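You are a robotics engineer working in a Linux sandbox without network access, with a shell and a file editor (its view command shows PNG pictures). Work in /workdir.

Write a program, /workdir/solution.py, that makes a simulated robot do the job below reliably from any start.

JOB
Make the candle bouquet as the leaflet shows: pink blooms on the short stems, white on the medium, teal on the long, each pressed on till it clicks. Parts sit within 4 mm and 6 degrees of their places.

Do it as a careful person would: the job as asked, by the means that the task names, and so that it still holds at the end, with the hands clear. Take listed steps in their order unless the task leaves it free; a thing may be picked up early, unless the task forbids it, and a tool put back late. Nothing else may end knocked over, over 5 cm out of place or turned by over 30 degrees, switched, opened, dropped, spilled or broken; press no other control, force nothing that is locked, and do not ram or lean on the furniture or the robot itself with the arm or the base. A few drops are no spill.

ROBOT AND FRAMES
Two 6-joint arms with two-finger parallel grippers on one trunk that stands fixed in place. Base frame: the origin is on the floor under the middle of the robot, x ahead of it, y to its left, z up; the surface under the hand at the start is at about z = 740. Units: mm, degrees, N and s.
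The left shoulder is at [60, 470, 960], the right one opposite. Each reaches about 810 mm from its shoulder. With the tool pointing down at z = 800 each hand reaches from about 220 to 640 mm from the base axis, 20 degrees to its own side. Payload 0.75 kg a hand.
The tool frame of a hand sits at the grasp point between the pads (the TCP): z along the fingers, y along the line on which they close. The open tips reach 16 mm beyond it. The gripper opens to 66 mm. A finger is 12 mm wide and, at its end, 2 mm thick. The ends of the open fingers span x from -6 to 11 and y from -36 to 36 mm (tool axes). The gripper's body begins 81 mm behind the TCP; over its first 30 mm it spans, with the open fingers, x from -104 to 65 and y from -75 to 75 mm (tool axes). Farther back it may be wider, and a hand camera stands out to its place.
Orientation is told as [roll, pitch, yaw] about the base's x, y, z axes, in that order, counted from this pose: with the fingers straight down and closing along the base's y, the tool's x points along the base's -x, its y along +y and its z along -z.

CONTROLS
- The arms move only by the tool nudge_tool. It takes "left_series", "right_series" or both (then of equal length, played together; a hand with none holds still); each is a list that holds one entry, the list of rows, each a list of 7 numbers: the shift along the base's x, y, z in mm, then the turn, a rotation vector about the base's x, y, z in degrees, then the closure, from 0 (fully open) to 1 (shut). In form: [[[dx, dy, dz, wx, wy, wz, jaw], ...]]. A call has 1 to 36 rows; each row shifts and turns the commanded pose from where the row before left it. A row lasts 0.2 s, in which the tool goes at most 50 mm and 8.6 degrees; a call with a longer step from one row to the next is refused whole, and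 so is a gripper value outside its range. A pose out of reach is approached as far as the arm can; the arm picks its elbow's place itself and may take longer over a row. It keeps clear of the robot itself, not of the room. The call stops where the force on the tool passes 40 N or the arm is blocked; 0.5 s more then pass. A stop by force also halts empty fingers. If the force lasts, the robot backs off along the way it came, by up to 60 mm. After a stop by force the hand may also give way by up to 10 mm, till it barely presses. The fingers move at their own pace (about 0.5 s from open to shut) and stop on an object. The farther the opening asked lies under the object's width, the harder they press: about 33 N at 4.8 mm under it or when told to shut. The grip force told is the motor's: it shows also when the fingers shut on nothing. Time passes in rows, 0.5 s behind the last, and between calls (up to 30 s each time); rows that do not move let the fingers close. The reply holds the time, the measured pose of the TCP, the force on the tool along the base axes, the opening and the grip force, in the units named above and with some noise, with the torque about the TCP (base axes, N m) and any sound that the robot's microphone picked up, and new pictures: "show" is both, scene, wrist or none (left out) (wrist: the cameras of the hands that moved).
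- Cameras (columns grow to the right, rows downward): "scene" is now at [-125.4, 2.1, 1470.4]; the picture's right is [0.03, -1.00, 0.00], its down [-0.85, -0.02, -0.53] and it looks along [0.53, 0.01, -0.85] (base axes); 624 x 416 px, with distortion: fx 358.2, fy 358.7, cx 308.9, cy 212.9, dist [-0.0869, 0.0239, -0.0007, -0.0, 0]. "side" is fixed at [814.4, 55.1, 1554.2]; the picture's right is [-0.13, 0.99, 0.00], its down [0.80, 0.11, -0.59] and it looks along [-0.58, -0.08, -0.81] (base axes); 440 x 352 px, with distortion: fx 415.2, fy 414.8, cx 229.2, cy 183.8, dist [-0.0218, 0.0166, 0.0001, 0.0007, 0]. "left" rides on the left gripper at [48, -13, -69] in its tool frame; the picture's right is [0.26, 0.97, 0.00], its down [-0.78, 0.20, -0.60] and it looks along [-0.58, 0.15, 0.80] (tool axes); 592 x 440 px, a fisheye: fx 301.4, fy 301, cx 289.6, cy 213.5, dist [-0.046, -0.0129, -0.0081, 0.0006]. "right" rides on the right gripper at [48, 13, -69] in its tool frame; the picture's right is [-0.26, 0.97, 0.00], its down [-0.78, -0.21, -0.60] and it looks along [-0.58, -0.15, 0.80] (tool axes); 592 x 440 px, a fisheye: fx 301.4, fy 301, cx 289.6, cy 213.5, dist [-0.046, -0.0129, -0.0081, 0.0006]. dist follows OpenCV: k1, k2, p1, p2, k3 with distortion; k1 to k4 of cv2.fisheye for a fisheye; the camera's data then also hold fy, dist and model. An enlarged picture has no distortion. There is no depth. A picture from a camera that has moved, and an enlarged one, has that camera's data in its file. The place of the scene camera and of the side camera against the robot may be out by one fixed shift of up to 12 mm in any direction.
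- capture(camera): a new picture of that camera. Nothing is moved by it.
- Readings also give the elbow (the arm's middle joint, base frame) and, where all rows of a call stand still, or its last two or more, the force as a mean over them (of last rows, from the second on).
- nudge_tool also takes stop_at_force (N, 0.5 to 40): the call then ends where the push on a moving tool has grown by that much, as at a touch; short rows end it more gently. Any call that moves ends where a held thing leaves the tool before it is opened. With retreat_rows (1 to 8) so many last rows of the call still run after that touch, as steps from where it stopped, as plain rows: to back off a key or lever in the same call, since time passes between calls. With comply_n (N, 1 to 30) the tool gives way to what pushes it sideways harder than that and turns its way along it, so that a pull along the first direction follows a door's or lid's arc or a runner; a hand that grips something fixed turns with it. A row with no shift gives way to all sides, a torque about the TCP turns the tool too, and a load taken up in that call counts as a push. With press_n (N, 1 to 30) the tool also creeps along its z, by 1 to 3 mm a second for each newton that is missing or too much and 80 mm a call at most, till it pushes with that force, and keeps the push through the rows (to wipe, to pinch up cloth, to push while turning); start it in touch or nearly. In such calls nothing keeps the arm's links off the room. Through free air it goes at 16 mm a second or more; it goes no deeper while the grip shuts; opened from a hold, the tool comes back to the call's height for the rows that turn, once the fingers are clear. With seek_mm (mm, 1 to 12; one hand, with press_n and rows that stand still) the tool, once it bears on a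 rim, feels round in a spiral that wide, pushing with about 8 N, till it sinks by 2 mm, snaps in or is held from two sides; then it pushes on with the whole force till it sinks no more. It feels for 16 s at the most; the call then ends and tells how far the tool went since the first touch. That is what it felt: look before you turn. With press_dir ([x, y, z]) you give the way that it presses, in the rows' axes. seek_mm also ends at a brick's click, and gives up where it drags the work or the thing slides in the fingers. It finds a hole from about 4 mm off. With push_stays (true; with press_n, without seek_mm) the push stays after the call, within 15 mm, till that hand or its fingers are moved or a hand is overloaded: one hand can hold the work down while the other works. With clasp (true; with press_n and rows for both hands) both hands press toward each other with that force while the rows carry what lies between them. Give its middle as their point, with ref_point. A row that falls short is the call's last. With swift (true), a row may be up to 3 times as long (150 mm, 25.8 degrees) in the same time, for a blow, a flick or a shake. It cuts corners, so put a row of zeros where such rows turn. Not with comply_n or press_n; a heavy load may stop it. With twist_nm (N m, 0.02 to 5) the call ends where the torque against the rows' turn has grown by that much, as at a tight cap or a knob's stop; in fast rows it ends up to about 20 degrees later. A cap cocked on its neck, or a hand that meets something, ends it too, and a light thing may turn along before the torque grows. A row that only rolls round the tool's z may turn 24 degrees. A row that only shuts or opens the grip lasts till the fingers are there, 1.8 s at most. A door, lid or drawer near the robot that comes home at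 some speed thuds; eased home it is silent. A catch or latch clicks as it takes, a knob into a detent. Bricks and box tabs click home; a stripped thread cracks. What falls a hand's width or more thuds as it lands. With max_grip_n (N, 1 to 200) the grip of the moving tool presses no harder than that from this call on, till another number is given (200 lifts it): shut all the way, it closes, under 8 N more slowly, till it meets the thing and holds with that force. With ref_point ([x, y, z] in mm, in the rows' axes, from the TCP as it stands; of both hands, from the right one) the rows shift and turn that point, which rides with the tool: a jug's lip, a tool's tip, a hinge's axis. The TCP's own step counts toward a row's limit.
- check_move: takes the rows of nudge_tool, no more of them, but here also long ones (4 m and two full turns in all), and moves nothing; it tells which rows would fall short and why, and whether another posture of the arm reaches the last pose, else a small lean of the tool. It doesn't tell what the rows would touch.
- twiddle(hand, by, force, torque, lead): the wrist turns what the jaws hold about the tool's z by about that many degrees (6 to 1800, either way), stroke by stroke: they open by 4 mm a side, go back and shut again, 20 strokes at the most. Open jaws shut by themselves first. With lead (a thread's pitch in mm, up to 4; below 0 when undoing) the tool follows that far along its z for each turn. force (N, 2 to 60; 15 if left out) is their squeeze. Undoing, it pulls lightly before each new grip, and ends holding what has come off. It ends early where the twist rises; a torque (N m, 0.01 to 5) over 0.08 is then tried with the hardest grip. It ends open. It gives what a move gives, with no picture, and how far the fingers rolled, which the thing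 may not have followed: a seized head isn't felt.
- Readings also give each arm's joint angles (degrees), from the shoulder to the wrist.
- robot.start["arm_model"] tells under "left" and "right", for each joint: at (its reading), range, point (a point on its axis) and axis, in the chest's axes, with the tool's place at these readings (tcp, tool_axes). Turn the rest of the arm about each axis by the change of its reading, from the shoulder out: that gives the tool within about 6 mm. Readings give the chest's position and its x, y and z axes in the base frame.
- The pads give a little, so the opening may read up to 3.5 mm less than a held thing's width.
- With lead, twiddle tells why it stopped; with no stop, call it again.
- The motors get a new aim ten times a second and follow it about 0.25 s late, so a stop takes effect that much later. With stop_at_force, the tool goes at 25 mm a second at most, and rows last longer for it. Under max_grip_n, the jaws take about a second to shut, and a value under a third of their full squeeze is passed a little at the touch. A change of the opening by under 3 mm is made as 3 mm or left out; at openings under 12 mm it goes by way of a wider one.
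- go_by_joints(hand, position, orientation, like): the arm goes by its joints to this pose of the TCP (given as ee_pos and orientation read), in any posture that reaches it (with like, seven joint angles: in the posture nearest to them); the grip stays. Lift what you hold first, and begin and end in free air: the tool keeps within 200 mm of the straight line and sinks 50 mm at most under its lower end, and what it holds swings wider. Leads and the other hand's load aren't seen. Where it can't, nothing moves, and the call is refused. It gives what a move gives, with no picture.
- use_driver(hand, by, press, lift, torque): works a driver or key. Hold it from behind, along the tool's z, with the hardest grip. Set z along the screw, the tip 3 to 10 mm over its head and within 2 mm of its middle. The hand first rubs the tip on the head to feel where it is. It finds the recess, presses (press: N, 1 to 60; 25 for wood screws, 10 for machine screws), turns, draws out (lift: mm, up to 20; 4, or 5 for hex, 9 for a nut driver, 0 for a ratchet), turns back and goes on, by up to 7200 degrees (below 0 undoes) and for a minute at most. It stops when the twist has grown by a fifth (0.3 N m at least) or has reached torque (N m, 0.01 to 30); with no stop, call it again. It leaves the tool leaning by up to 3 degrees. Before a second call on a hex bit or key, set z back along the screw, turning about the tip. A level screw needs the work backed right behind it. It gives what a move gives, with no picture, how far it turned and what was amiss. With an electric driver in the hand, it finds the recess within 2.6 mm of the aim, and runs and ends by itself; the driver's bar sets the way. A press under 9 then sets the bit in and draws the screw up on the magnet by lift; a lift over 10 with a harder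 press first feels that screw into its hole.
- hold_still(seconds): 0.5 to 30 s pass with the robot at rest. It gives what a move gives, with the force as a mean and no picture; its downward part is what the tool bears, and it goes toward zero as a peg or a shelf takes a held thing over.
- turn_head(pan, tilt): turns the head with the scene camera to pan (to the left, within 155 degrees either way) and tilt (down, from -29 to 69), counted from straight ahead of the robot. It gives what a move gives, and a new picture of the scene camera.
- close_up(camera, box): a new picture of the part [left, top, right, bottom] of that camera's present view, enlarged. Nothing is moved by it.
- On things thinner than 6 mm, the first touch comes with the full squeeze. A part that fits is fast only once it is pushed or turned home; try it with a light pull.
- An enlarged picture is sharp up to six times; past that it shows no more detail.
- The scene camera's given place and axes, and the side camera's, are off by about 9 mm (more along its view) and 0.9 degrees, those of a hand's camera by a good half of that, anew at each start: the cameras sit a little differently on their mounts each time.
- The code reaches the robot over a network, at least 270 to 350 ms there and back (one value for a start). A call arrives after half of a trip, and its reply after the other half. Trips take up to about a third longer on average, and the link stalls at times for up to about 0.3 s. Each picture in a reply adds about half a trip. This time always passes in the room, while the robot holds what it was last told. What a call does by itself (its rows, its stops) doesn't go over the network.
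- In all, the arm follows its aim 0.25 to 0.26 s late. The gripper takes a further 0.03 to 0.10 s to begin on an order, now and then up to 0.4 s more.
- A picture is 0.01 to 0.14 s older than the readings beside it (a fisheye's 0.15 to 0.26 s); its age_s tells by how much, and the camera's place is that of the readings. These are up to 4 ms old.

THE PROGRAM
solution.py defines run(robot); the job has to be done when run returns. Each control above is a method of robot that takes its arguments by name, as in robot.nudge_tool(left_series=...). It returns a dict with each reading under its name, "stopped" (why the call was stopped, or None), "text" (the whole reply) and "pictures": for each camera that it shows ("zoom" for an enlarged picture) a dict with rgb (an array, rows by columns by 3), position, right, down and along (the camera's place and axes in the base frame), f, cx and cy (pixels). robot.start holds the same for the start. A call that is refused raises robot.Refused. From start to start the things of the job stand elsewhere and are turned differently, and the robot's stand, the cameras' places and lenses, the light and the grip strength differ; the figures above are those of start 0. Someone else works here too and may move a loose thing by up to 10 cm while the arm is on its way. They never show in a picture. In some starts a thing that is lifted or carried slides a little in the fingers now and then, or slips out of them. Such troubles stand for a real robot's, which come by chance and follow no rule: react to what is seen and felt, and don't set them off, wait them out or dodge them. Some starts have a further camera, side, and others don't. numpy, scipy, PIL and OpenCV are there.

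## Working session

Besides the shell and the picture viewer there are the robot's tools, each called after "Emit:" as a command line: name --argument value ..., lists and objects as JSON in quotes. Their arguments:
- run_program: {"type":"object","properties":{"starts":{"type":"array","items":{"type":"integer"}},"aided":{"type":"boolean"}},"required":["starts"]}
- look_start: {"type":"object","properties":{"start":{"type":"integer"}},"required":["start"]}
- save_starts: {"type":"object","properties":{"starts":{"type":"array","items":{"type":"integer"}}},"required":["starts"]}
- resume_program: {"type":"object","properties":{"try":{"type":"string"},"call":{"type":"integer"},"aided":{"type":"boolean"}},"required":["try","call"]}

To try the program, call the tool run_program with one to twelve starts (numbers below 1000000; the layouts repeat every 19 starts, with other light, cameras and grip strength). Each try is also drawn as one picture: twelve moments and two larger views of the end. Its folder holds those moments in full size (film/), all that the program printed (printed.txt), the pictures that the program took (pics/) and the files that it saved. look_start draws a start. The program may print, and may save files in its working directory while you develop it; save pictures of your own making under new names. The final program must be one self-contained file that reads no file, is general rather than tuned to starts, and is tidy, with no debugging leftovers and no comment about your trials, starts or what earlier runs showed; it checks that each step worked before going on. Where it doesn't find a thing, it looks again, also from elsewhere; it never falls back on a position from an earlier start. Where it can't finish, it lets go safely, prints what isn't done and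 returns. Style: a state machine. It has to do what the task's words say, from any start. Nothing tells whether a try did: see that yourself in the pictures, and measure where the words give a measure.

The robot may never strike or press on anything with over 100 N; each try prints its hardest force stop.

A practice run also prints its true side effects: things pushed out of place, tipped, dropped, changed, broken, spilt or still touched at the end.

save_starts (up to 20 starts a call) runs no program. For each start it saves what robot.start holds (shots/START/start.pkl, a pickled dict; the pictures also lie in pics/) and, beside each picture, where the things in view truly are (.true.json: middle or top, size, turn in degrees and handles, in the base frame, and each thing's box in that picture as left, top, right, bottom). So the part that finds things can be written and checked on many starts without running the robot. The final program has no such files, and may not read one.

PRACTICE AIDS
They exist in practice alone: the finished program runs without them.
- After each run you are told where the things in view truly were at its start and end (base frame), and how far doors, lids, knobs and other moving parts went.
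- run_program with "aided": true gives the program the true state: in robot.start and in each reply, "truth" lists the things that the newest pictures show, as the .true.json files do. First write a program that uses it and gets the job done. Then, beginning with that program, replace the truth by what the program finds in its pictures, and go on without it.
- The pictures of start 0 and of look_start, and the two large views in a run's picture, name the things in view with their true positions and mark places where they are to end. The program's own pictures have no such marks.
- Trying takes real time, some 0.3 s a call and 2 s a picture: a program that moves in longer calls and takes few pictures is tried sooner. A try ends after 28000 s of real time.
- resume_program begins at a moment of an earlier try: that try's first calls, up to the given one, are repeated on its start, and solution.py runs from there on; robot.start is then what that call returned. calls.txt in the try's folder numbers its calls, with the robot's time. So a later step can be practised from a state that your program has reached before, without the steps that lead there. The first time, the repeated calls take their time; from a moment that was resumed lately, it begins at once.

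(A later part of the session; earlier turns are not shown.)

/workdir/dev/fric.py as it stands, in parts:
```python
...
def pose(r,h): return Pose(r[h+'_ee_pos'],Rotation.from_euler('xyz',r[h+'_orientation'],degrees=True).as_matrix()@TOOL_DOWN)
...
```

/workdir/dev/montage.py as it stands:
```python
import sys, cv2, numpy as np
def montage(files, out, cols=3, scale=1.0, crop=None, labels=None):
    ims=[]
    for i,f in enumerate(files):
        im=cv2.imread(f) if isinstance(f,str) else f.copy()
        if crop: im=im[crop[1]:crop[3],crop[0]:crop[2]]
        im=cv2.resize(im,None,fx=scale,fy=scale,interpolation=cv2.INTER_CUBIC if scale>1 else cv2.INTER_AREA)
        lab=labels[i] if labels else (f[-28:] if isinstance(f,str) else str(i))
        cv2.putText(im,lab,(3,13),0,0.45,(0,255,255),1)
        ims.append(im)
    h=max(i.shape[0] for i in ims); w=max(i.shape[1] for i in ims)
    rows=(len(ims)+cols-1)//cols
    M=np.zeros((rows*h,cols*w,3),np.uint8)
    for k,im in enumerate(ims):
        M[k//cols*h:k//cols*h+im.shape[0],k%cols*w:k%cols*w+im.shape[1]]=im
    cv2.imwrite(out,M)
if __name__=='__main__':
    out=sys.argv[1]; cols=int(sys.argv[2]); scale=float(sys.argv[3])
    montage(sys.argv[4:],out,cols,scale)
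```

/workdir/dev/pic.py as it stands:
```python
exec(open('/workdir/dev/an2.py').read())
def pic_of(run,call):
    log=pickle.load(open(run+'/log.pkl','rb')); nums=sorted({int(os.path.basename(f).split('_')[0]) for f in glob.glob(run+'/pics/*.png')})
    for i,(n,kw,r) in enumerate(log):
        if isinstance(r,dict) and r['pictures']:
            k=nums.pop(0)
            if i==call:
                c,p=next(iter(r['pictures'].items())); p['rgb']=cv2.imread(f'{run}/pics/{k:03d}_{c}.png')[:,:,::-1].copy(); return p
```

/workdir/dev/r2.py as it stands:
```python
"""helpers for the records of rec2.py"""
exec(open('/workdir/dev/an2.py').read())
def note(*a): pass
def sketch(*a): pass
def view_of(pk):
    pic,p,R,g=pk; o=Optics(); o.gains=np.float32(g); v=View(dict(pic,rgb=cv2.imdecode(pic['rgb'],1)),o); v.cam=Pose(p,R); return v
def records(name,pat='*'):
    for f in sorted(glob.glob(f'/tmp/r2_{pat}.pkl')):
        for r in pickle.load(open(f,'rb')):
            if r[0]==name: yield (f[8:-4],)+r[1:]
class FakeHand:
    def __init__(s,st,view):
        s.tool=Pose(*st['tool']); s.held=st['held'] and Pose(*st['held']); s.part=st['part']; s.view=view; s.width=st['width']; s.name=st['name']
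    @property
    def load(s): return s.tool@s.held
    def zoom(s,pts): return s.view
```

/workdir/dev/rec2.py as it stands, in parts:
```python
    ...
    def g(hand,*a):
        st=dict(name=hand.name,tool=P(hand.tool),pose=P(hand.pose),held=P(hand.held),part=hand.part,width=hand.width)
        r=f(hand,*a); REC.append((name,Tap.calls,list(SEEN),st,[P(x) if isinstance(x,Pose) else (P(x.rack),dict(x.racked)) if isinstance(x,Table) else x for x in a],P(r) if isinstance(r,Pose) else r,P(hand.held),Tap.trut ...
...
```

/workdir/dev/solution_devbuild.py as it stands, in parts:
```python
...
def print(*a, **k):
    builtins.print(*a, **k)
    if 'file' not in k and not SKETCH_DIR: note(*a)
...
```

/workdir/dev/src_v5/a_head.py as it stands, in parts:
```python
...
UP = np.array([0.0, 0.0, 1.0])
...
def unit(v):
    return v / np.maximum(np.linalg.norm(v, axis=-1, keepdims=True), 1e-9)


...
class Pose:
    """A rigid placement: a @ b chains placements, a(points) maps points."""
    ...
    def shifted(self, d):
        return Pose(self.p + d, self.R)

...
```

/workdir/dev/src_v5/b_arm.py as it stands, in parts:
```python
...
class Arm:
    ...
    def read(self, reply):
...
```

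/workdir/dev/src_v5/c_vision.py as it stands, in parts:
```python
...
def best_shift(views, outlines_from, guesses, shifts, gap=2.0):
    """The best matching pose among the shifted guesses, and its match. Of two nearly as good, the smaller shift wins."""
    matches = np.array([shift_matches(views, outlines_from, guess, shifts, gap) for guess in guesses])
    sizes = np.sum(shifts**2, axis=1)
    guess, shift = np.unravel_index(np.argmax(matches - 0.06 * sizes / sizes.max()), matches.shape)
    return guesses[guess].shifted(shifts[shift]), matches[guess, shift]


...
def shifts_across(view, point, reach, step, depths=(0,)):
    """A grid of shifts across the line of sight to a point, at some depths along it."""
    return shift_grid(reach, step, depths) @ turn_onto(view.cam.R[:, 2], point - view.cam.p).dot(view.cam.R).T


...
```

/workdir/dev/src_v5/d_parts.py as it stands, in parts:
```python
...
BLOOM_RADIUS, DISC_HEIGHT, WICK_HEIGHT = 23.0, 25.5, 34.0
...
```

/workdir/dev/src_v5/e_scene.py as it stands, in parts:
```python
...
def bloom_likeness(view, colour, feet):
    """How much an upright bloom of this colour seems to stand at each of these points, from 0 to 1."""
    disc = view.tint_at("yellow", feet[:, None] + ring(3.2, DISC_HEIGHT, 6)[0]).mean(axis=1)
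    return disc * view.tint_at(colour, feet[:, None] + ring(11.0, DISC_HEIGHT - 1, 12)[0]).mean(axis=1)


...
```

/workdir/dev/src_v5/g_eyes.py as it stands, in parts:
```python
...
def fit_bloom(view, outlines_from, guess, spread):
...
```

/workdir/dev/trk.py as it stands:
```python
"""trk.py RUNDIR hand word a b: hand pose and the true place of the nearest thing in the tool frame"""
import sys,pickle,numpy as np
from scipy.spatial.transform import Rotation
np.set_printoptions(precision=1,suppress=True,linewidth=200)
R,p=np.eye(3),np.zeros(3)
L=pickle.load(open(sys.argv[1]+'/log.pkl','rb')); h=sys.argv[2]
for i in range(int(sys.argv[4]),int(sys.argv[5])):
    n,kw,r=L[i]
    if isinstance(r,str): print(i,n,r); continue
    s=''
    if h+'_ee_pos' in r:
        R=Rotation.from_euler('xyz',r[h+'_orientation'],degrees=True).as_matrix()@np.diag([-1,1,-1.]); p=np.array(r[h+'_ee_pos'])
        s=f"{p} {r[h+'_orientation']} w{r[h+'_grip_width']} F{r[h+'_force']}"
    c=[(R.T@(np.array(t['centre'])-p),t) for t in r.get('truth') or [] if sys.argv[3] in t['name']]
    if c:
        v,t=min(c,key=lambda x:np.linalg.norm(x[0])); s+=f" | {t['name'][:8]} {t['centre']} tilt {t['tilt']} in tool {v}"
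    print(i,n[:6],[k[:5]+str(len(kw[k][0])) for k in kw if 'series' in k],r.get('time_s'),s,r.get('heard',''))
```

```bash
cd /workdir && awk '/^\[41[0-9] /||/^\[4[2-9][0-9] /||/^\[50[0-9] /' runs/029_start50/notes.txt | grep -v "\] planter" | cut -c1-230
```

```text
[414 712s] survey planter [408.13  24.57] 2.2 rack [315.8 254. ] 0 leaflet (array([597., 117.]), 4) [('t', 518, -116)]
[415 712s]    errors [('pl', [5, -5]), ('te', [5, -6])]
[415 712s] == PLAN
[415 712s] move teal right ('loose', 0) 0 35.0 67.7 49.86 0.78
[415 712s] == FETCH
[417 720s] Trouble: the teal part isn't where it was seen
[417 720s] == RECOVER
[419 723s] == SURVEY
[423 728s] survey planter [408.16  24.57] 2.2 rack [315.8 254. ] 0 leaflet (array([597., 117.]), 4) [('t', 512, -34)]
[424 728s]    errors [('pl', [5, -5]), ('te', [5, -5])]
[424 728s] == PLAN
[424 728s] move teal right ('loose', 0) 0 45.0 96.47 69.86 3.37
[424 728s] == FETCH
[426 737s] bloom [-0.51  0.25 -0.16 -0.43  0.39  0.  ] 53 0.72 [0.4  1.9  1.11 0.82 0.81 1.  ]
[426 737s] station 0 seen [492.75 -18.34 721.83] planned [512. -34. 740.] miss [-13.59  20.68  -7.07   0.59  -1.5   -0.14] trim [ 0.63  2.06 -0.37]
[428 739s] bloom [-0.78 -1.57  0.8  -0.38  0.53 -0.  ] 46 0.62 [0.33 2.1  1.27 0.88 0.8  1.  ]
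[428 739s] station 1 seen [493.   -18.51 724.52] planned [512. -34. 740.] miss [ -1.2   17.59 -37.68  -0.07   0.22  -0.15] trim [ 0.63  2.06 -0.37]
[431 743s] bloom [-0.43  2.16 -0.56 -0.62  0.31 -0.  ] 57 0.48 [0.14 0.41 0.14 0.42 0.34 1.  ]
[431 743s] station 2 seen [494.85 -12.78 728.73] planned [512. -34. 740.] miss [  1.65   7.82 -20.87   0.11   0.38  -0.2 ] trim [ 0.63  2.06 -0.37]
[435 748s] bloom [ 1.9   1.78  0.14 -0.37  0.26 -0.  ] 25 0.19 [0.18 0.3  0.11 0.83 0.5  1.  ]
[435 748s] Trouble: the teal part isn't seen ahead of the fingers
[435 748s] == RECOVER
[439 754s] == SURVEY
[443 760s] survey planter [405.58  24.32] 0.6 rack [315.8 254. ] 0 leaflet (array([597., 117.]), 4) [('t', 512, -34)]
[444 760s]    errors [('pl', [6, -6]), ('te', [5, -5])]
[444 760s] == PLAN
[444 760s] move teal right ('loose', 0) 0 40.0 103.97 55.04 5.22
[444 760s] == FETCH
[447 770s] bloom [-0.73  0.48 -0.6  -0.52  0.21  0.  ] 52 0.7 [0.53 1.78 1.18 0.86 0.84 1.  ]
[447 770s] station 0 seen [494.76 -20.61 721.31] planned [512. -34. 740.] miss [-11.81  12.88  -4.29   0.36  -1.31  -0.17] trim [ 0.63  2.06 -0.37]
[449 772s] bloom [-0.45 -1.69  1.24 -0.43  0.33  0.  ] 45 0.61 [0.4  1.88 1.26 0.89 0.78 1.  ]
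[449 772s] station 1 seen [494.93 -21.63 723.22] planned [512. -34. 740.] miss [ -4.37  18.57 -39.38   0.01  -0.25  -0.27] trim [ 0.63  2.06 -0.37]
[452 776s] bloom [-1.45  2.12 -1.28 -0.79  0.5  -0.  ] 50 0.44 [0.31 0.7  0.3  0.47 0.61 1.  ]
[452 776s] station 2 seen [495.36 -13.25 726.59] planned [512. -34. 740.] miss [ -0.14   8.75 -22.31   0.14   0.09   0.  ] trim [ 0.63  2.06 -0.37]
[456 781s] bloom [-0.13  2.04 -0.53 -1.12 -0.22 -0.  ] 41 0.29 [0.26 1.2  0.17 0.66 0.59 1.  ]
[456 781s] Trouble: the teal part isn't seen ahead of the fingers
[456 781s] == RECOVER
[460 787s] == SURVEY
[464 793s] survey planter [405.73  24.35] 0.6 rack [315.8 254. ] 0 leaflet (array([597., 117.]), 4) [('t', 512, -34)]
[465 793s]    errors [('pl', [6, -6]), ('te', [5, -5])]
[465 793s] == PLAN
[465 793s] move teal right ('loose', 0) 0 50.0 88.97 30.03 7.16
[465 793s] == FETCH
[468 805s] bloom [-0.52  0.74 -0.19 -0.5   0.57  0.  ] 54 0.72 [0.35 2.07 1.03 0.8  0.79 1.  ]
[468 805s] station 0 seen [490.67 -13.39 724.04] planned [512. -34. 740.] miss [-17.19  24.32  -2.76   0.08  -1.53  -0.01] trim [ 0.63  2.06 -0.37]
[470 807s] bloom [-0.95 -2.45  1.44 -0.82  0.55  0.  ] 47 0.63 [0.43 1.67 0.93 0.78 0.77 1.  ]
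[470 807s] station 1 seen [491.53 -17.84 727.24] planned [512. -34. 740.] miss [  1.63  13.96 -37.66  -0.04   0.13  -0.18] trim [ 0.63  2.06 -0.37]
[473 810s] bloom [-0.3  -1.97  0.45 -1.79  1.52 -0.  ] 77 0.64 [0.11 0.16 0.08 0.35 0.29 1.  ]
[473 810s] station 2 seen [492.1  -23.   733.91] planned [512. -34. 740.] miss [  0.9   -3.   -18.29   0.06   0.13   0.02] trim [ 0.63  2.06 -0.37]
[476 814s] Trouble: the teal part isn't seen ahead of the fingers
[476 814s] == RECOVER
[480 820s] == SURVEY
[484 827s] survey planter [405.53  24.41] 0.6 rack [315.8 254. ] 0 leaflet (array([597., 117.]), 4) [('t', 512, -34)]
[485 827s]    errors [('pl', [6, -6]), ('te', [5, -5])]
[485 827s] == PLAN
[485 827s] move teal right ('loose', 0) None -45.0 96.47 72.85 5.99
[485 827s] == FETCH
[488 838s] bloom [-1.03  0.84 -3.28 -0.31  0.11  0.  ] 78 1.0 [0.48 0.5  0.8  0.96 0.96 1.  ]
[488 838s] station 0 seen [495.02 -29.01 724.68] planned [512. -34. 740.] miss [-12.23   5.91  -3.52   2.25  -1.03  -0.27] trim [ 0.63  2.06 -0.37]
[488 838s] station 1 seen [495.02 -29.01 724.68] planned [512. -34. 740.] miss [-14.48  25.79 -43.52   2.25  -1.03  -0.27] trim [ 0.63  2.06 -0.37]
[492 844s] bloom [ 0.06 -0.6   1.19 -0.16  0.32 -0.  ] 82 1.0 [0.42 0.41 0.34 0.93 0.94 1.  ]
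[492 844s] station 2 seen [495.78 -27.67 726.02] planned [512. -34. 740.] miss [ -0.22   2.03 -24.18   0.03   0.1   -0.07] trim [ 0.63  2.06 -0.37]
[494 846s] bloom [ 0.16 -0.19  0.58 -0.27  0.11 -0.  ] 78 1.0 [0.42 0.42 0.28 0.93 0.95 1.  ]
[494 846s] station 2 seen [497.02 -26.96 726.53] planned [512. -34. 740.] miss [ 0.72  1.14 -0.47 -0.06  0.02 -0.03] trim [ 0.63  2.06 -0.37]
[495 848s] width 43.5
[497 852s] == SET_DOWN
[497 852s] Trouble: the right arm has no free way
[497 852s] == RECOVER
[499 854s] == SURVEY
[503 860s] survey planter [405.7   24.44] 0.6 rack [315.8 254. ] 0 leaflet (array([597., 117.]), 4) []
[504 860s]    errors [('pl', [6, -6])]
[504 860s] == PLAN
[504 860s] == SET_DOWN
[508 876s] lower [ 308.8 -141.1  759. ] 0.0 [-3.6 -2.7  3.1]
[509 878s] lower [ 309.9 -140.2  756.7] 0.7 [-2.8 -2.9  4.4]
```

```bash
cd /workdir && python3 dev/replay.py runs/029_start50 own > /tmp/rp.txt 2>&1; tail -2 /tmp/rp.txt; ls /tmp/sk | awk -F_ '$1>=425 && $1<=480' | tr '\n' ' '; python3 dev/trk.py runs/029_start50 right teal 425 437;  python3 dev/trk.py runs/029_start50 right teal 447 458; python3 dev/trk.py runs/029_start50 right teal 468 478
```

```text
The bouquet is finished.
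cpu 87 calls 563 time 963.8
426_bloom0.png 428_bloom0.png 431_bloom0.png 435_bloom0.png 441_planter0.png 447_bloom0.png 449_bloom0.png 452_bloom0.png 456_bloom0.png 462_planter0.png 468_bloom0.png 470_bloom0.png 473_bloom0.png 425 nudge_ ['right25'] 737.3 [508.6 -58.9 814.9] [3.3, -46.6, 94.4] w66.0 F[-7.8, -4.0, 1.6] | teal blo [507.0, -29.0, 753.0] tilt 0 in tool [24.4 -4.4 64.1] 
426 close_ [] None  | teal blo [507.0, -29.0, 753.0] tilt 0 in tool [24.4 -4.4 64.1] 
427 nudge_ ['right3'] 739.2 [494.2 -36.1 808.2] [0.7, -47.1, 96.3] w66.0 F[9.8, 7.1, -5.1] | teal blo [507.0, -29.0, 753.0] tilt 0 in tool [ 36.6 -14.   41.5] 
428 close_ [] None  | teal blo [507.0, -29.0, 753.0] tilt 0 in tool [ 36.6 -14.   41.5] 
429 nudge_ ['right2'] 741.1 [494.5 -36.4 808.3] [1.2, -47.0, 95.4] w57.0 F[3.3, 2.8, -4.5] | teal blo [507.0, -29.0, 753.0] tilt 0 in tool [ 36.2 -14.   42. ] 
430 nudge_ ['right4'] 742.7 [493.2 -20.6 770.6] [0.5, -46.9, 96.5] w57.0 F[-8.0, -5.4, 3.5] | teal blo [507.0, -29.0, 753.0] tilt 0 in tool [ 19.6 -12.8   4.7] 
431 close_ [] None  | teal blo [507.0, -29.0, 753.0] tilt 0 in tool [ 19.6 -12.8   4.7] 
432 nudge_ ['right5'] 745.1 [496.8 -14.9 750.5] [1.1, -47.0, 95.9] w57.0 F[-7.9, -7.0, 4.5] | teal blo [507.0, -29.0, 753.0] tilt 0 in tool [  8.5  -8.5 -12.9] 
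433 nudge_ ['right3'] 746.5 [497.6 -13.7 749.7] [0.6, -47.5, 95.9] w57.0 F[1.5, -0.1, 2.3] | teal blo [507.0, -29.0, 753.0] tilt 0 in tool [  8.5  -7.6 -14.2] 
434 nudge_ ['right3'] 748.0 [497.3 -14.6 748.8] [1.7, -47.1, 94.7] w56.7 F[10.7, 6.2, -5.8] | teal blo [507.0, -29.0, 753.0] tilt 0 in tool [  7.2  -8.1 -14.2] 
435 close_ [] None  | teal blo [507.0, -29.0, 753.0] tilt 0 in tool [  7.2  -8.1 -14.2] 
436 nudge_ ['left_1'] 749.6 [497.3 -14.6 748.8] [1.7, -47.1, 94.7] w56.7 F[11.3, 6.8, -6.1] | teal blo [507.0, -29.0, 753.0] tilt 0 in tool [  7.2  -8.1 -14.2] 
447 close_ [] None  | teal blo [507.0, -29.0, 753.0] tilt 0 in tool [507. -29. 753.] 
448 nudge_ ['right3'] 772.3 [499.3 -40.2 808.6] [1.3, -42.1, 103.5] w66.0 F[10.4, 6.9, -3.4] | teal blo [507.0, -29.0, 753.0] tilt 0 in tool [ 30.5 -11.2  47.1] 
449 close_ [] None  | teal blo [507.0, -29.0, 753.0] tilt 0 in tool [ 30.5 -11.2  47.1] 
450 nudge_ ['right2'] 774.1 [499.3 -40.2 808.6] [1.3, -42.2, 103.5] w57.0 F[2.3, 1.9, -3.3] | teal blo [507.0, -29.0, 753.0] tilt 0 in tool [ 30.6 -11.2  47.1] 
451 nudge_ ['right4'] 775.7 [495.5 -22.  769.9] [0.9, -41.9, 103.5] w57.0 F[-9.5, -6.8, 3.4] | teal blo [507.0, -29.0, 753.0] tilt 0 in tool [18.4 -9.6  6.1] 
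452 close_ [] None  | teal blo [507.0, -29.0, 753.0] tilt 0 in tool [18.4 -9.6  6.1] 
453 nudge_ ['right5'] 778.1 [496.5 -15.7 749. ] [0.8, -41.9, 103.3] w57.0 F[-9.9, -7.0, 4.2] | teal blo [507.0, -29.0, 753.0] tilt 0 in tool [  8.8  -7.  -13.3] 
454 nudge_ ['right3'] 779.5 [497.6 -14.7 748.9] [1.0, -42.1, 103.2] w57.0 F[-10.4, -8.5, 4.6] | teal blo [507.0, -29.0, 753.0] tilt 0 in tool [  9.2  -5.6 -13.9] 
455 nudge_ ['right3'] 780.9 [497.8 -14.7 748.5] [1.4, -42.8, 102.5] w57.3 F[5.7, 0.2, 7.7] | teal blo [507.0, -29.0, 753.0] tilt 0 in tool [  8.6  -5.5 -14.3] 
456 close_ [] None  | teal blo [507.0, -29.0, 753.0] tilt 0 in tool [  8.6  -5.5 -14.3] 
457 nudge_ ['left_1'] 782.5 [497.8 -14.7 748.5] [1.4, -42.8, 102.4] w57.3 F[6.2, 0.4, 7.0] | teal blo [507.0, -29.0, 753.0] tilt 0 in tool [  8.6  -5.6 -14.3] 
468 close_ [] None  | teal blo [507.0, -29.0, 753.0] tilt 0 in tool [507. -29. 753.] 
469 nudge_ ['right3'] 807.0 [489.9 -31.8 810.9] [0.9, -52.1, 88.7] w66.0 F[8.3, 5.5, -5.6] | teal blo [507.0, -29.0, 753.0] tilt 0 in tool [ 43.7 -17.6  37.8] 
470 close_ [] None  | teal blo [507.0, -29.0, 753.0] tilt 0 in tool [ 43.7 -17.6  37.8] 
471 nudge_ ['right2'] 808.7 [489.8 -32.2 810.9] [0.7, -52.1, 88.7] w57.3 F[6.2, 3.9, -3.9] | teal blo [507.0, -29.0, 753.0] tilt 0 in tool [ 43.5 -17.6  38.2] 
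472 nudge_ ['right4'] 810.3 [491.2 -20.  773.2] [0.9, -52.0, 88.5] w57.3 F[-7.1, -5.9, 3.8] | teal blo [507.0, -29.0, 753.0] tilt 0 in tool [ 21.2 -16.1   5.4] 
473 close_ [] None  | teal blo [507.0, -29.0, 753.0] tilt 0 in tool [ 21.2 -16.1   5.4] 
474 nudge_ ['right5'] 812.7 [490.5 -22.2 756.1] [1.0, -52.1, 88.4] w57.3 F[-6.1, -5.0, 4.6] | teal blo [507.0, -29.0, 753.0] tilt 0 in tool [  6.3 -16.6  -3.4] 
475 nudge_ ['right3'] 814.1 [492.1 -22.5 755.1] [1.3, -52.2, 88.2] w57.3 F[-7.6, -4.2, 3.6] | teal blo [507.0, -29.0, 753.0] tilt 0 in tool [  5.4 -15.   -3.8] 
476 close_ [] None  | teal blo [507.0, -29.0, 753.0] tilt 0 in tool [  5.4 -15.   -3.8] 
477 nudge_ ['left_1'] 815.6 [492.1 -22.5 755.1] [1.3, -52.2, 88.2] w57.3 F[-7.9, -4.1, 4.3] | teal blo [507.0, -29.0, 753.0] tilt 0 in tool [  5.4 -15.   -3.8] 
```

```bash
cd /workdir && python3 dev/montage.py /tmp/m.png 3 0.6 /tmp/sk/426_bloom0.png /tmp/sk/428_bloom0.png /tmp/sk/431_bloom0.png /tmp/sk/435_bloom0.png /tmp/sk/452_bloom0.png /tmp/sk/456_bloom0.png /tmp/sk/468_bloom0.png /tmp/sk/470_bloom0.png /tmp/sk/473_bloom0.png
```

```text
(no output)
```

View /tmp/m.png

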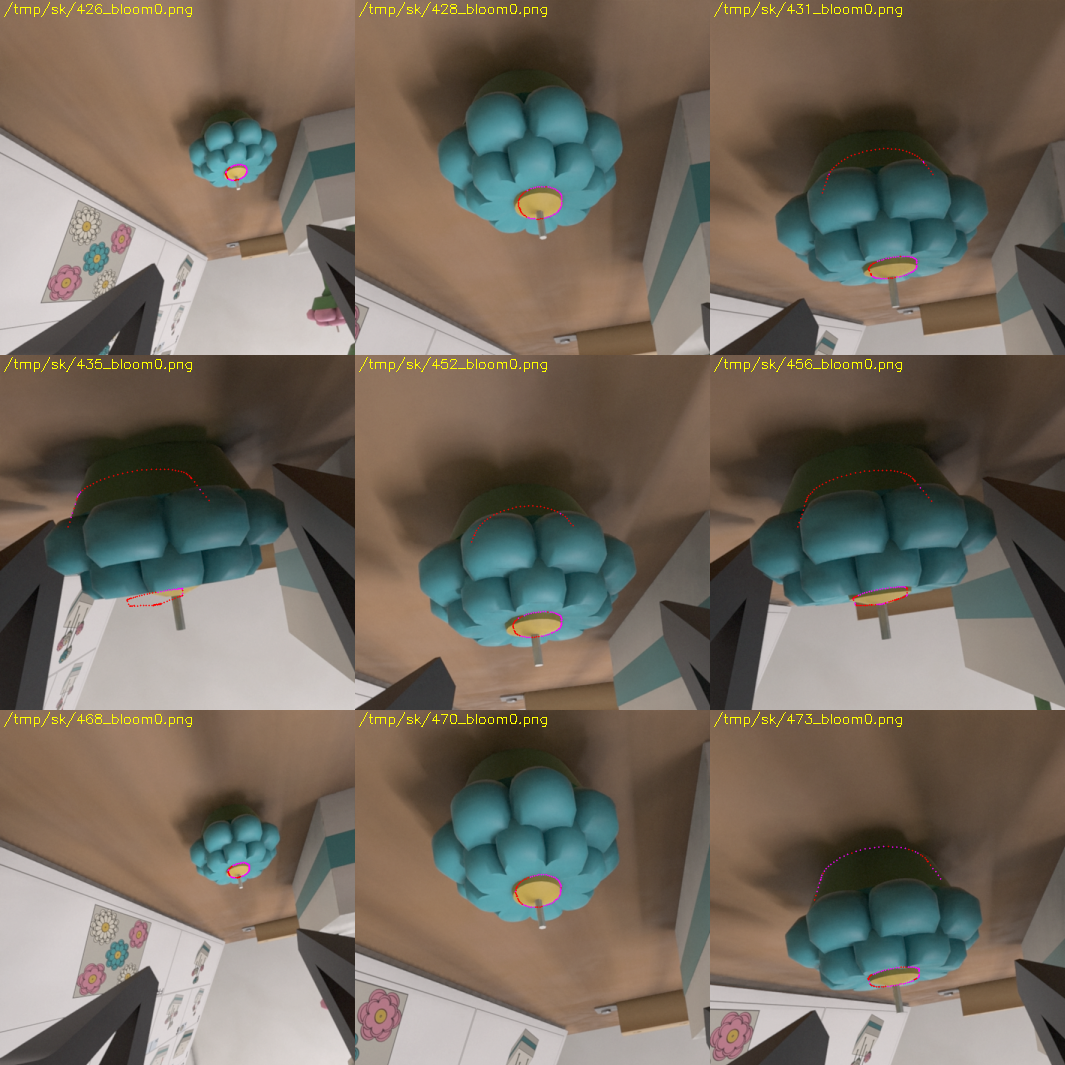

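```bash
cd /workdir && sed -n 1,119p src/c_vision.py; cat dev/t_bloom.py; (for s in 41 43 44 45 46 47 48 49 50 51 52 42; do echo runs/029_start$s; done | xargs -P2 -n1 python3 dev/rec2.py > /tmp/rec2.log 2>&1 &)
```

```text
# ---------------------------------------------------------------- pictures and outline fitting


class Optics:
    """What is learnt of a camera: how it sits on its mount, and the gains that take away its colour cast."""

    def __init__(self):
        self.mount, self.gains = Pose(), np.ones(3, np.float32)

    def balance(self, view, white_points):
        pixels = view.project(white_points)
        colours = view.sample(view.rgb, pixels)[view.shows(pixels)]
        colours = colours[(colours / self.gains).max(axis=1) < 250]
        if len(colours) >= 4:
            self.gains = np.clip(self.gains * np.median(colours[:, 1:2] / np.maximum(colours, 1), axis=0), 0.85, 1.15).astype(np.float32)


class View:
    """A picture with its camera. Points are in the frame of that camera's readings."""

    def __init__(self, picture, optics):
        self.picture = picture
        self.cam = Pose(picture["position"], np.array([picture["right"], picture["down"], picture["along"]]).T) @ optics.mount
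        self.rgb = cv2.GaussianBlur(np.asarray(picture["rgb"], np.float32) * optics.gains, (0, 0), 0.7)
        self.size = np.array(self.rgb.shape[1::-1])
        self.focal = np.array([picture["f"], picture.get("fy", picture["f"])])
        self.centre = np.array([picture["cx"], picture["cy"]])
        self.fisheye = picture.get("model") == "fisheye"
        self.dist = np.array(picture.get("dist", np.zeros(5)), float)
        self.hsv, self.tints = cv2.split(cv2.cvtColor(self.rgb, cv2.COLOR_RGB2HSV)), {}

    def within(self, pose):
        """The same picture, with points counted in the frame of that pose."""
        view = copy.copy(self)
        view.cam = pose.inv() @ self.cam
        return view

    def bend(self, v):
        """The lens's stretch at angle v (fisheye) or at radius v."""
        k = self.dist[:4] if self.fisheye else [self.dist[0], self.dist[1], self.dist[4]]
        return 1 + sum(c * v ** (2 * i + 2) for i, c in enumerate(k))

    def project(self, points):
        X = (np.asarray(points, float) - self.cam.p) @ self.cam.R
        r = np.hypot(X[..., 0], X[..., 1]) + 1e-9
        v = np.minimum(np.arctan2(r, X[..., 2]), 1.3) if self.fisheye else np.minimum(r / np.maximum(X[..., 2], 1e-3), 5.0)
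        return X[..., :2] * (v * self.bend(v) / r)[..., None] * self.focal + self.centre

    def rays(self, pixels):
        xy = (np.asarray(pixels, float) - self.centre) / self.focal
        v = d = np.linalg.norm(xy, axis=-1, keepdims=True) + 1e-9
        for _ in range(15):
            v = d / self.bend(v)
        angle = v if self.fisheye else np.arctan(v)
        return np.concatenate([xy / d * np.sin(angle), np.cos(angle)], axis=-1) @ self.cam.R.T

    def on_level(self, pixels, z):
        rays = self.rays(pixels)
        return self.cam.p + rays * ((z - self.cam.p[2]) / np.minimum(rays[..., 2:], -1e-3))

    def shows(self, pixels, margin=2):
        inside = np.all((pixels >= margin) & (pixels < self.size - 1 - margin), axis=-1)
        return inside & (np.linalg.norm(pixels - self.centre, axis=-1) < 0.96 * self.focal[0]) if self.fisheye else inside

    def sample(self, image, pixels):
        where = [pixels[..., 1], pixels[..., 0]]
        if image.ndim == 2:
            return map_coordinates(image, where, order=1, mode="nearest")
        return np.stack([map_coordinates(image[..., c], where, order=1, mode="nearest") for c in range(3)], axis=-1)

    def tint(self, name):
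        """How well each pixel matches a colour, from 0 to 1."""
        if name not in self.tints:
            hue, saturation, value = self.hsv
            if name == "any":
                match = np.ones_like(hue)
            elif name == "dark":
                match = ramp(value, 110, 70) * ramp(value * saturation, 35, 22)
            elif name == "white":
                match = ramp(saturation, 0.36, 0.26) * ramp(value, 45, 75)
            else:
                middle, spread, least = HUES[name]
                match = ramp(np.abs(wrap(hue - middle)), spread + 5, spread - 5) * ramp(saturation, 0.75 * least, 1.25 * least)
                match *= ramp(value * saturation, 3, 8)
            self.tints[name] = match.astype(np.float32)
        return self.tints[name]

    def tint_at(self, name, points):
        pixels = self.project(points)
        return self.sample(self.tint(name), pixels) * self.shows(pixels, 0)


HUES = {"green": (104, 46, 0.12), "teal": (183, 22, 0.35), "pink": (340, 22, 0.25), "yellow": (47, 13, 0.50), "gold": (45, 25, 0.48)}


def ramp(x, zero, one):
    return np.clip((x - zero) / (one - zero), 0, 1)


class Outline:
    """Edge points of a thing in its own frame, each with a direction pointing out of the coloured side."""

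    def __init__(self, points, outward, inside, outside=None, step=0):
        self.points, self.outward = np.asarray(points, float), np.broadcast_to(outward, np.shape(points))
        self.inside, self.outside, self.step = inside, outside, step


def straight_edge(a, b, count, outward, eye, *colours, **options):
    points = np.linspace(a, b, count)
    across = unit(np.cross(np.subtract(b, a), points - eye))
    return Outline(points, across * np.sign(across @ np.asarray(outward, float))[:, None], *colours, **options)


def ring(radius, z, count):
    angles = np.arange(count) * 2 * np.pi / count
    radial = np.c_[np.cos(angles), np.sin(angles), np.zeros(count)]
    return radius * radial + z * UP, radial


exec(open('/workdir/dev/r2.py').read())
np.set_printoptions(precision=1,suppress=True,linewidth=200)
for f in sorted(glob.glob(f'/tmp/r2_{sys.argv[1]}.pkl')):
    R=pickle.load(open(f,'rb')); last=None
    for r in R:
        if r[0]=='see_bloom' and r[5] is not None and r[4][2]==8: last=r
        if r[0] in('see_held_bloom','see_held') and last is not None and r[3]['part'] not in STEM_LENGTH:
            name,call,seen,st,a,res,_,truth=last; last=None
            v=view_of(seen[0]); tool=Pose(*st['tool']); old=Pose(*res); held=tool@Pose(*r[6])
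            sight=unit(old([0,0,25.5])-v.cam.p); el=-np.degrees(np.arcsin(sight[2]))
            foot=np.array(a[1]); h=FakeHand(st,v)
            new=see_bloom(h,a[0],foot,8)
            d=lambda p:(p([0,0,20])-held([0,0,20]))@unit(sight*[1,1,0])
            print(f[8:-4],call,a[0][:2],'elev %.0f'%el,'guess %.1f'%d(Pose(foot)),'old %.1f'%d(old),'new',new and '%.1f'%d(new),new and 'dz %.1f'%(new.p[2]-old.p[2]))
```

```bash
cd /workdir && cat > /tmp/z.py <<'E'
exec(open('/workdir/dev/pic.py').read())
ims=[]
for c,(x,y) in ((428,(307,339)),(431,(299,448)),(470,(306,304))):
    p=pic_of('runs/029_start50',c); im=p['rgb']; print(im.shape)
    crop=im[y-45:y+45,x-60:x+60]
    ims.append(cv2.resize(crop[:,:,::-1],None,fx=5,fy=5,interpolation=cv2.INTER_NEAREST))
    hsv=cv2.cvtColor(im.astype(np.float32),cv2.COLOR_RGB2HSV)
    print(c,[(int(h),round(float(s),2),int(v)) for h,s,v in hsv[y,x-52:x-26:2]])
cv2.imwrite('/tmp/m.png',np.hstack(ims))
E
python3 /tmp/z.py
```

```text
(592, 592, 3)
428 [(187, 0.58, 144), (188, 0.58, 141), (186, 0.58, 134), (186, 0.54, 127), (170, 0.34, 108), (68, 0.33, 84), (50, 0.64, 87), (43, 0.63, 153), (42, 0.69, 172), (42, 0.7, 174), (42, 0.7, 174), (43, 0.7, 173), (42, 0.69, 176)]
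(592, 592, 3)
431 [(188, 0.5, 128), (188, 0.5, 123), (187, 0.48, 118), (174, 0.38, 90), (102, 0.27, 62), (73, 0.41, 56), (68, 0.49, 55), (61, 0.58, 55), (53, 0.69, 65), (46, 0.68, 91), (44, 0.62, 121), (43, 0.62, 139), (41, 0.63, 150)]
(592, 592, 3)
470 [(186, 0.58, 138), (187, 0.57, 134), (186, 0.55, 126), (173, 0.36, 105), (73, 0.32, 80), (48, 0.65, 86), (42, 0.62, 157), (42, 0.69, 170), (43, 0.7, 169), (43, 0.7, 169), (42, 0.7, 171), (43, 0.7, 169), (42, 0.71, 166)]
```

View /tmp/m.png

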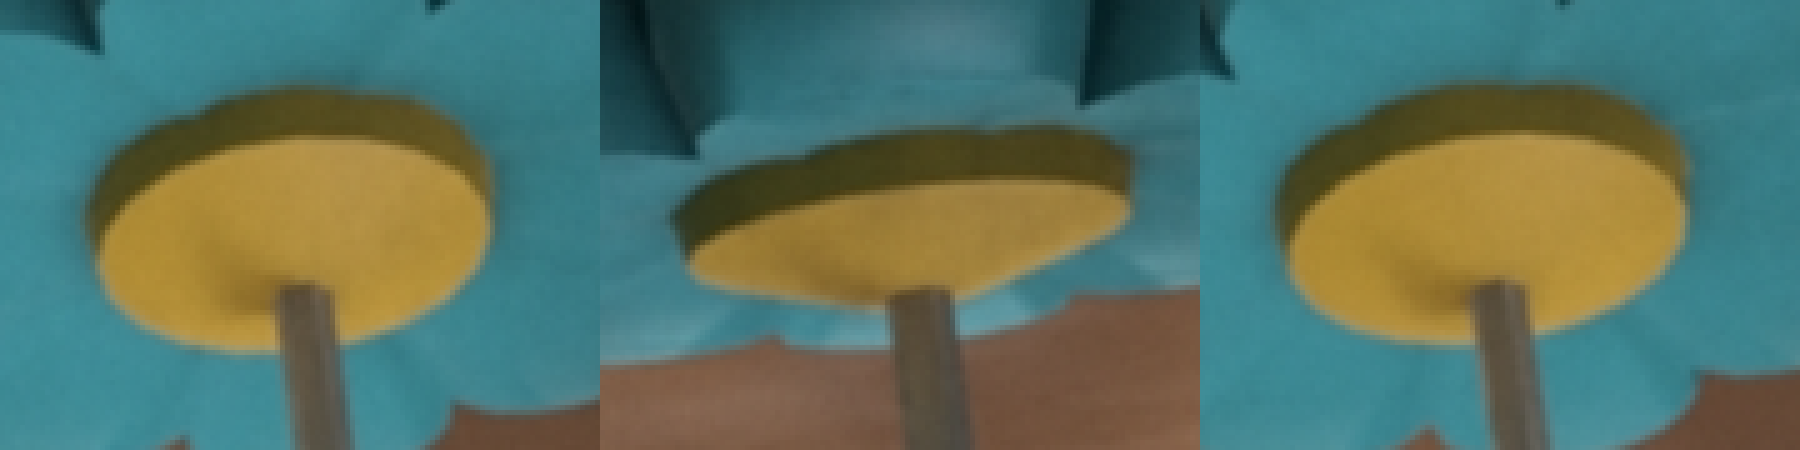

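```bash
cd /workdir && sleep 500; cat /tmp/rec2.log | tail -5; ls /tmp/r2_029*; grep -n "def draw" -A14 dev/an2.py
```

```text
[450 777s] inspect 2 white 0.95
[450 777s] inspect 3 pink 0.95
[450 777s] inspect 4 white 0.8
The bouquet is finished.
cpu 82 calls 450 time 777.4
/tmp/r2_029_start41.pkl
/tmp/r2_029_start42.pkl
/tmp/r2_029_start43.pkl
/tmp/r2_029_start44.pkl
/tmp/r2_029_start45.pkl
/tmp/r2_029_start46.pkl
/tmp/r2_029_start47.pkl
/tmp/r2_029_start48.pkl
/tmp/r2_029_start49.pkl
/tmp/r2_029_start50.pkl
/tmp/r2_029_start51.pkl
/tmp/r2_029_start52.pkl
10:def draw(view,pose,outlines_from,scale=1,reach=1.0,im=None,gamma=0.7):
11-    if im is None:
12-        im=(255*(np.ascontiguousarray(view.picture['rgb'][:,:,::-1])/255.)**gamma).astype(np.uint8)
13-        im=cv2.resize(im,None,fx=scale,fy=scale,interpolation=cv2.INTER_CUBIC)
14-    for o in outlines_from(pose.inv()(view.cam.p)):
15-        if not len(o.points): continue
16-        e,n,s,f,sh=find_edges(view,pose,o,reach); u=view.project(pose(o.points))
17-        for a,b,ok in zip(u,e,f):
18-            if np.abs(a).max()>5000: continue
19-            good=ok and np.linalg.norm(a-b)<max(1.1,0.25*np.median(s))
20-            cv2.circle(im,tuple(int(v) for v in np.round((a+.5)*scale-.5)),1,(255,0,255) if good else (0,0,255),-1)
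21-    return im
22-def rectify(view,pose,xr,zr,k=20):
23-    # picture of the plane through the thing's axis that faces the camera
24-    eye=pose.inv()(view.cam.p); a=unit(np.cross(UP,eye))
```

```bash
cd /workdir && cat > dev/t_b2.py <<'E'
exec(open('/workdir/dev/r2.py').read())
np.set_printoptions(precision=2,suppress=True,linewidth=200)
ims=[]
for run,call,seen,st,a,res,held,truth in records('see_bloom','029_start50'):
    if call not in (426,428,431,470): continue
    v=view_of(seen[0]); foot=np.array(a[1]); reach=a[2]
    feet = foot + shifts_across(v, foot + DISC_HEIGHT * UP, reach, 1.0)
    lk=bloom_likeness(v,a[0],feet); g=Pose(feet[lk.argmax()]); s=unit(g.p+DISC_HEIGHT*UP-v.cam.p)
    print(call,'reach',reach,'dist',np.linalg.norm(g.p+DISC_HEIGHT*UP-v.cam.p),'result depth',(res[0]-g.p)@s,'gains',seen[0][3])
    for d in range(-32,13,4):
        g2,m=best_shift([v],disc_outlines,[g.shifted(d*s)],shifts_across(v,g.p+DISC_HEIGHT*UP,4,.5),gap=.8)
        f=fit_bloom(v,disc_outlines,g2,[6,6,6,1,1,1])
        print('   ',d,'%.2f'%m,'->','%.1f'%((f.pose.p-g.p)@s),f.count,'%.2f'%f.share)
E
python3 dev/t_b2.py
```

```text
426 reach 36 dist 132.41559395995128 result depth 21.922208711534157 gains [0.96 1.   1.01]
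    -32 0.27 -> -31.1 14 0.19
    -28 0.29 -> -25.7 16 0.21
    -24 0.31 -> -20.4 18 0.24
    -20 0.32 -> -16.3 20 0.27
    -16 0.32 -> -9.4 28 0.38
    -12 0.35 -> -5.2 32 0.43
    -8 0.38 -> -2.4 35 0.47
    -4 0.42 -> 9.4 48 0.65
    0 0.45 -> 10.0 49 0.66
    4 0.50 -> 10.5 49 0.66
    8 0.58 -> 10.7 51 0.69
    12 0.64 -> 16.7 56 0.76
428 reach 12 dist 131.15559881128587 result depth -1.7860839013724128 gains [0.96 1.   1.01]
    -32 0.37 -> -14.4 47 0.64
    -28 0.40 -> -14.0 46 0.62
    -24 0.46 -> -13.5 50 0.68
    -20 0.64 -> -13.6 45 0.61
    -16 0.76 -> -13.2 49 0.66
    -12 0.82 -> -12.8 44 0.59
    -8 0.88 -> -6.5 45 0.61
    -4 0.92 -> -4.8 48 0.65
    0 0.93 -> -1.8 46 0.62
    4 0.90 -> 4.0 39 0.53
    8 0.73 -> 7.8 36 0.49
    12 0.69 -> 9.2 37 0.50
431 reach 8 dist 97.65115865853112 result depth 3.7982867259665127 gains [0.96 1.   1.01]
    -32 0.31 -> -31.9 10 0.14
    -28 0.33 -> -23.5 25 0.34
    -24 0.36 -> -18.8 28 0.37
    -20 0.40 -> -16.6 27 0.36
    -16 0.45 -> -2.7 56 0.75
    -12 0.54 -> -1.4 55 0.73
    -8 0.69 -> -0.6 54 0.72
    -4 0.80 -> -0.2 55 0.73
    0 0.91 -> 1.4 53 0.71
    4 0.93 -> 2.5 53 0.71
    8 0.92 -> 3.1 54 0.72
    12 0.90 -> 5.4 52 0.70
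470 reach 12 dist 128.1949843169548 result depth -5.3530855891983204 gains [0.96 1.   1.01]
    -32 0.39 -> -15.8 45 0.60
    -28 0.42 -> -15.3 38 0.51
    -24 0.48 -> -15.3 39 0.52
    -20 0.59 -> -14.5 43 0.57
    -16 0.80 -> -14.4 44 0.59
    -12 0.92 -> -14.2 45 0.60
    -8 0.94 -> -8.3 51 0.68
    -4 0.94 -> -6.4 45 0.60
    0 0.91 -> -0.6 43 0.57
    4 0.83 -> 4.5 40 0.53
    8 0.74 -> 5.4 42 0.56
    12 0.71 -> 6.9 39 0.52
```

```bash
cd /workdir && sed -i 's/\[6,6,6,1,1,1\]/[10,10,10,5,5,1]/; s/f.count,/rotvec(f.pose.R),np.sqrt(np.diag(f.covariance)),f.count,/; s/range(-32,13,4)/range(-24,13,6)/' dev/t_b2.py && python3 dev/t_b2.py
```

```text
426 reach 36 dist 132.41559395995128 result depth 21.922208711534157 gains [0.96 1.   1.01]
    -24 0.31 -> -17.6 [-0.34 -2.83 -0.  ] [1.43 7.15 4.44 4.08 2.92 1.  ] 24 0.32
    -18 0.31 -> 5.6 [-5.97  3.05  0.  ] [0.34 1.3  0.71 0.78 0.76 1.  ] 70 0.95
    -12 0.35 -> 5.8 [-5.9   3.06  0.01] [0.34 1.3  0.71 0.78 0.76 1.  ] 70 0.95
    -6 0.40 -> 6.0 [-5.83  3.07  0.  ] [0.34 1.3  0.71 0.78 0.76 1.  ] 70 0.95
    0 0.45 -> 6.1 [-5.78  3.08  0.  ] [0.34 1.3  0.72 0.78 0.77 1.  ] 70 0.95
    6 0.54 -> 6.2 [-5.75  3.1   0.  ] [0.34 1.31 0.72 0.78 0.77 1.  ] 70 0.95
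    12 0.64 -> 6.4 [-5.68  3.1  -0.  ] [0.34 1.31 0.72 0.78 0.77 1.  ] 70 0.95
428 reach 12 dist 131.15559881128587 result depth -1.7860839013724128 gains [0.96 1.   1.01]
    -24 0.46 -> -16.9 [-5.75  2.94  0.  ] [0.23 0.69 0.38 0.52 0.53 1.  ] 71 0.96
    -18 0.71 -> -16.9 [-5.73  2.94 -0.  ] [0.23 0.69 0.38 0.52 0.53 1.  ] 71 0.96
    -12 0.82 -> -16.8 [-5.71  2.93 -0.  ] [0.23 0.69 0.38 0.52 0.53 1.  ] 71 0.96
    -6 0.90 -> -16.8 [-5.71  2.93 -0.  ] [0.23 0.69 0.38 0.52 0.53 1.  ] 71 0.96
    0 0.93 -> -16.8 [-5.7   2.93 -0.  ] [0.23 0.69 0.38 0.52 0.53 1.  ] 71 0.96
    6 0.81 -> -16.7 [-5.69  2.93 -0.01] [0.23 0.69 0.38 0.52 0.53 1.  ] 71 0.96
    12 0.69 -> -16.7 [-5.65  2.92 -0.01] [0.23 0.69 0.38 0.52 0.53 1.  ] 71 0.96
431 reach 8 dist 97.65115865853112 result depth 3.7982867259665127 gains [0.96 1.   1.01]
    -24 0.36 -> -10.7 [-5.3   2.81  0.  ] [0.19 0.78 0.23 0.45 0.44 1.  ] 59 0.79
    -18 0.41 -> -10.7 [-5.28  2.8   0.  ] [0.19 0.78 0.23 0.45 0.44 1.  ] 59 0.79
    -12 0.54 -> -10.6 [-5.26  2.8   0.  ] [0.19 0.79 0.23 0.45 0.44 1.  ] 59 0.79
    -6 0.73 -> -10.6 [-5.24  2.8  -0.  ] [0.19 0.79 0.23 0.45 0.44 1.  ] 59 0.79
    0 0.91 -> -10.6 [-5.24  2.8  -0.  ] [0.19 0.8  0.24 0.46 0.44 1.  ] 59 0.79
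    6 0.93 -> -10.5 [-5.19  2.78 -0.  ] [0.19 0.82 0.24 0.46 0.44 1.  ] 59 0.79
    12 0.90 -> -5.5 [-3.61  1.85 -0.01] [0.24 1.16 0.33 0.57 0.54 1.  ] 61 0.81
470 reach 12 dist 128.1949843169548 result depth -5.3530855891983204 gains [0.96 1.   1.01]
    -24 0.48 -> -17.5 [-4.88  3.53  0.  ] [0.24 0.65 0.34 0.48 0.49 1.  ] 72 0.96
    -18 0.70 -> -17.5 [-4.87  3.53  0.  ] [0.24 0.66 0.34 0.49 0.49 1.  ] 72 0.96
    -12 0.92 -> -17.5 [-4.85  3.52 -0.  ] [0.24 0.66 0.34 0.49 0.49 1.  ] 72 0.96
    -6 0.94 -> -17.4 [-4.83  3.52 -0.  ] [0.24 0.66 0.34 0.49 0.49 1.  ] 72 0.96
    0 0.91 -> -17.4 [-4.83  3.54 -0.  ] [0.24 0.65 0.34 0.49 0.49 1.  ] 72 0.96
    6 0.76 -> -17.4 [-4.81  3.54 -0.  ] [0.24 0.66 0.34 0.49 0.49 1.  ] 72 0.96
    12 0.71 -> -17.3 [-4.79  3.54 -0.  ] [0.24 0.66 0.34 0.49 0.49 1.  ] 72 0.96
```

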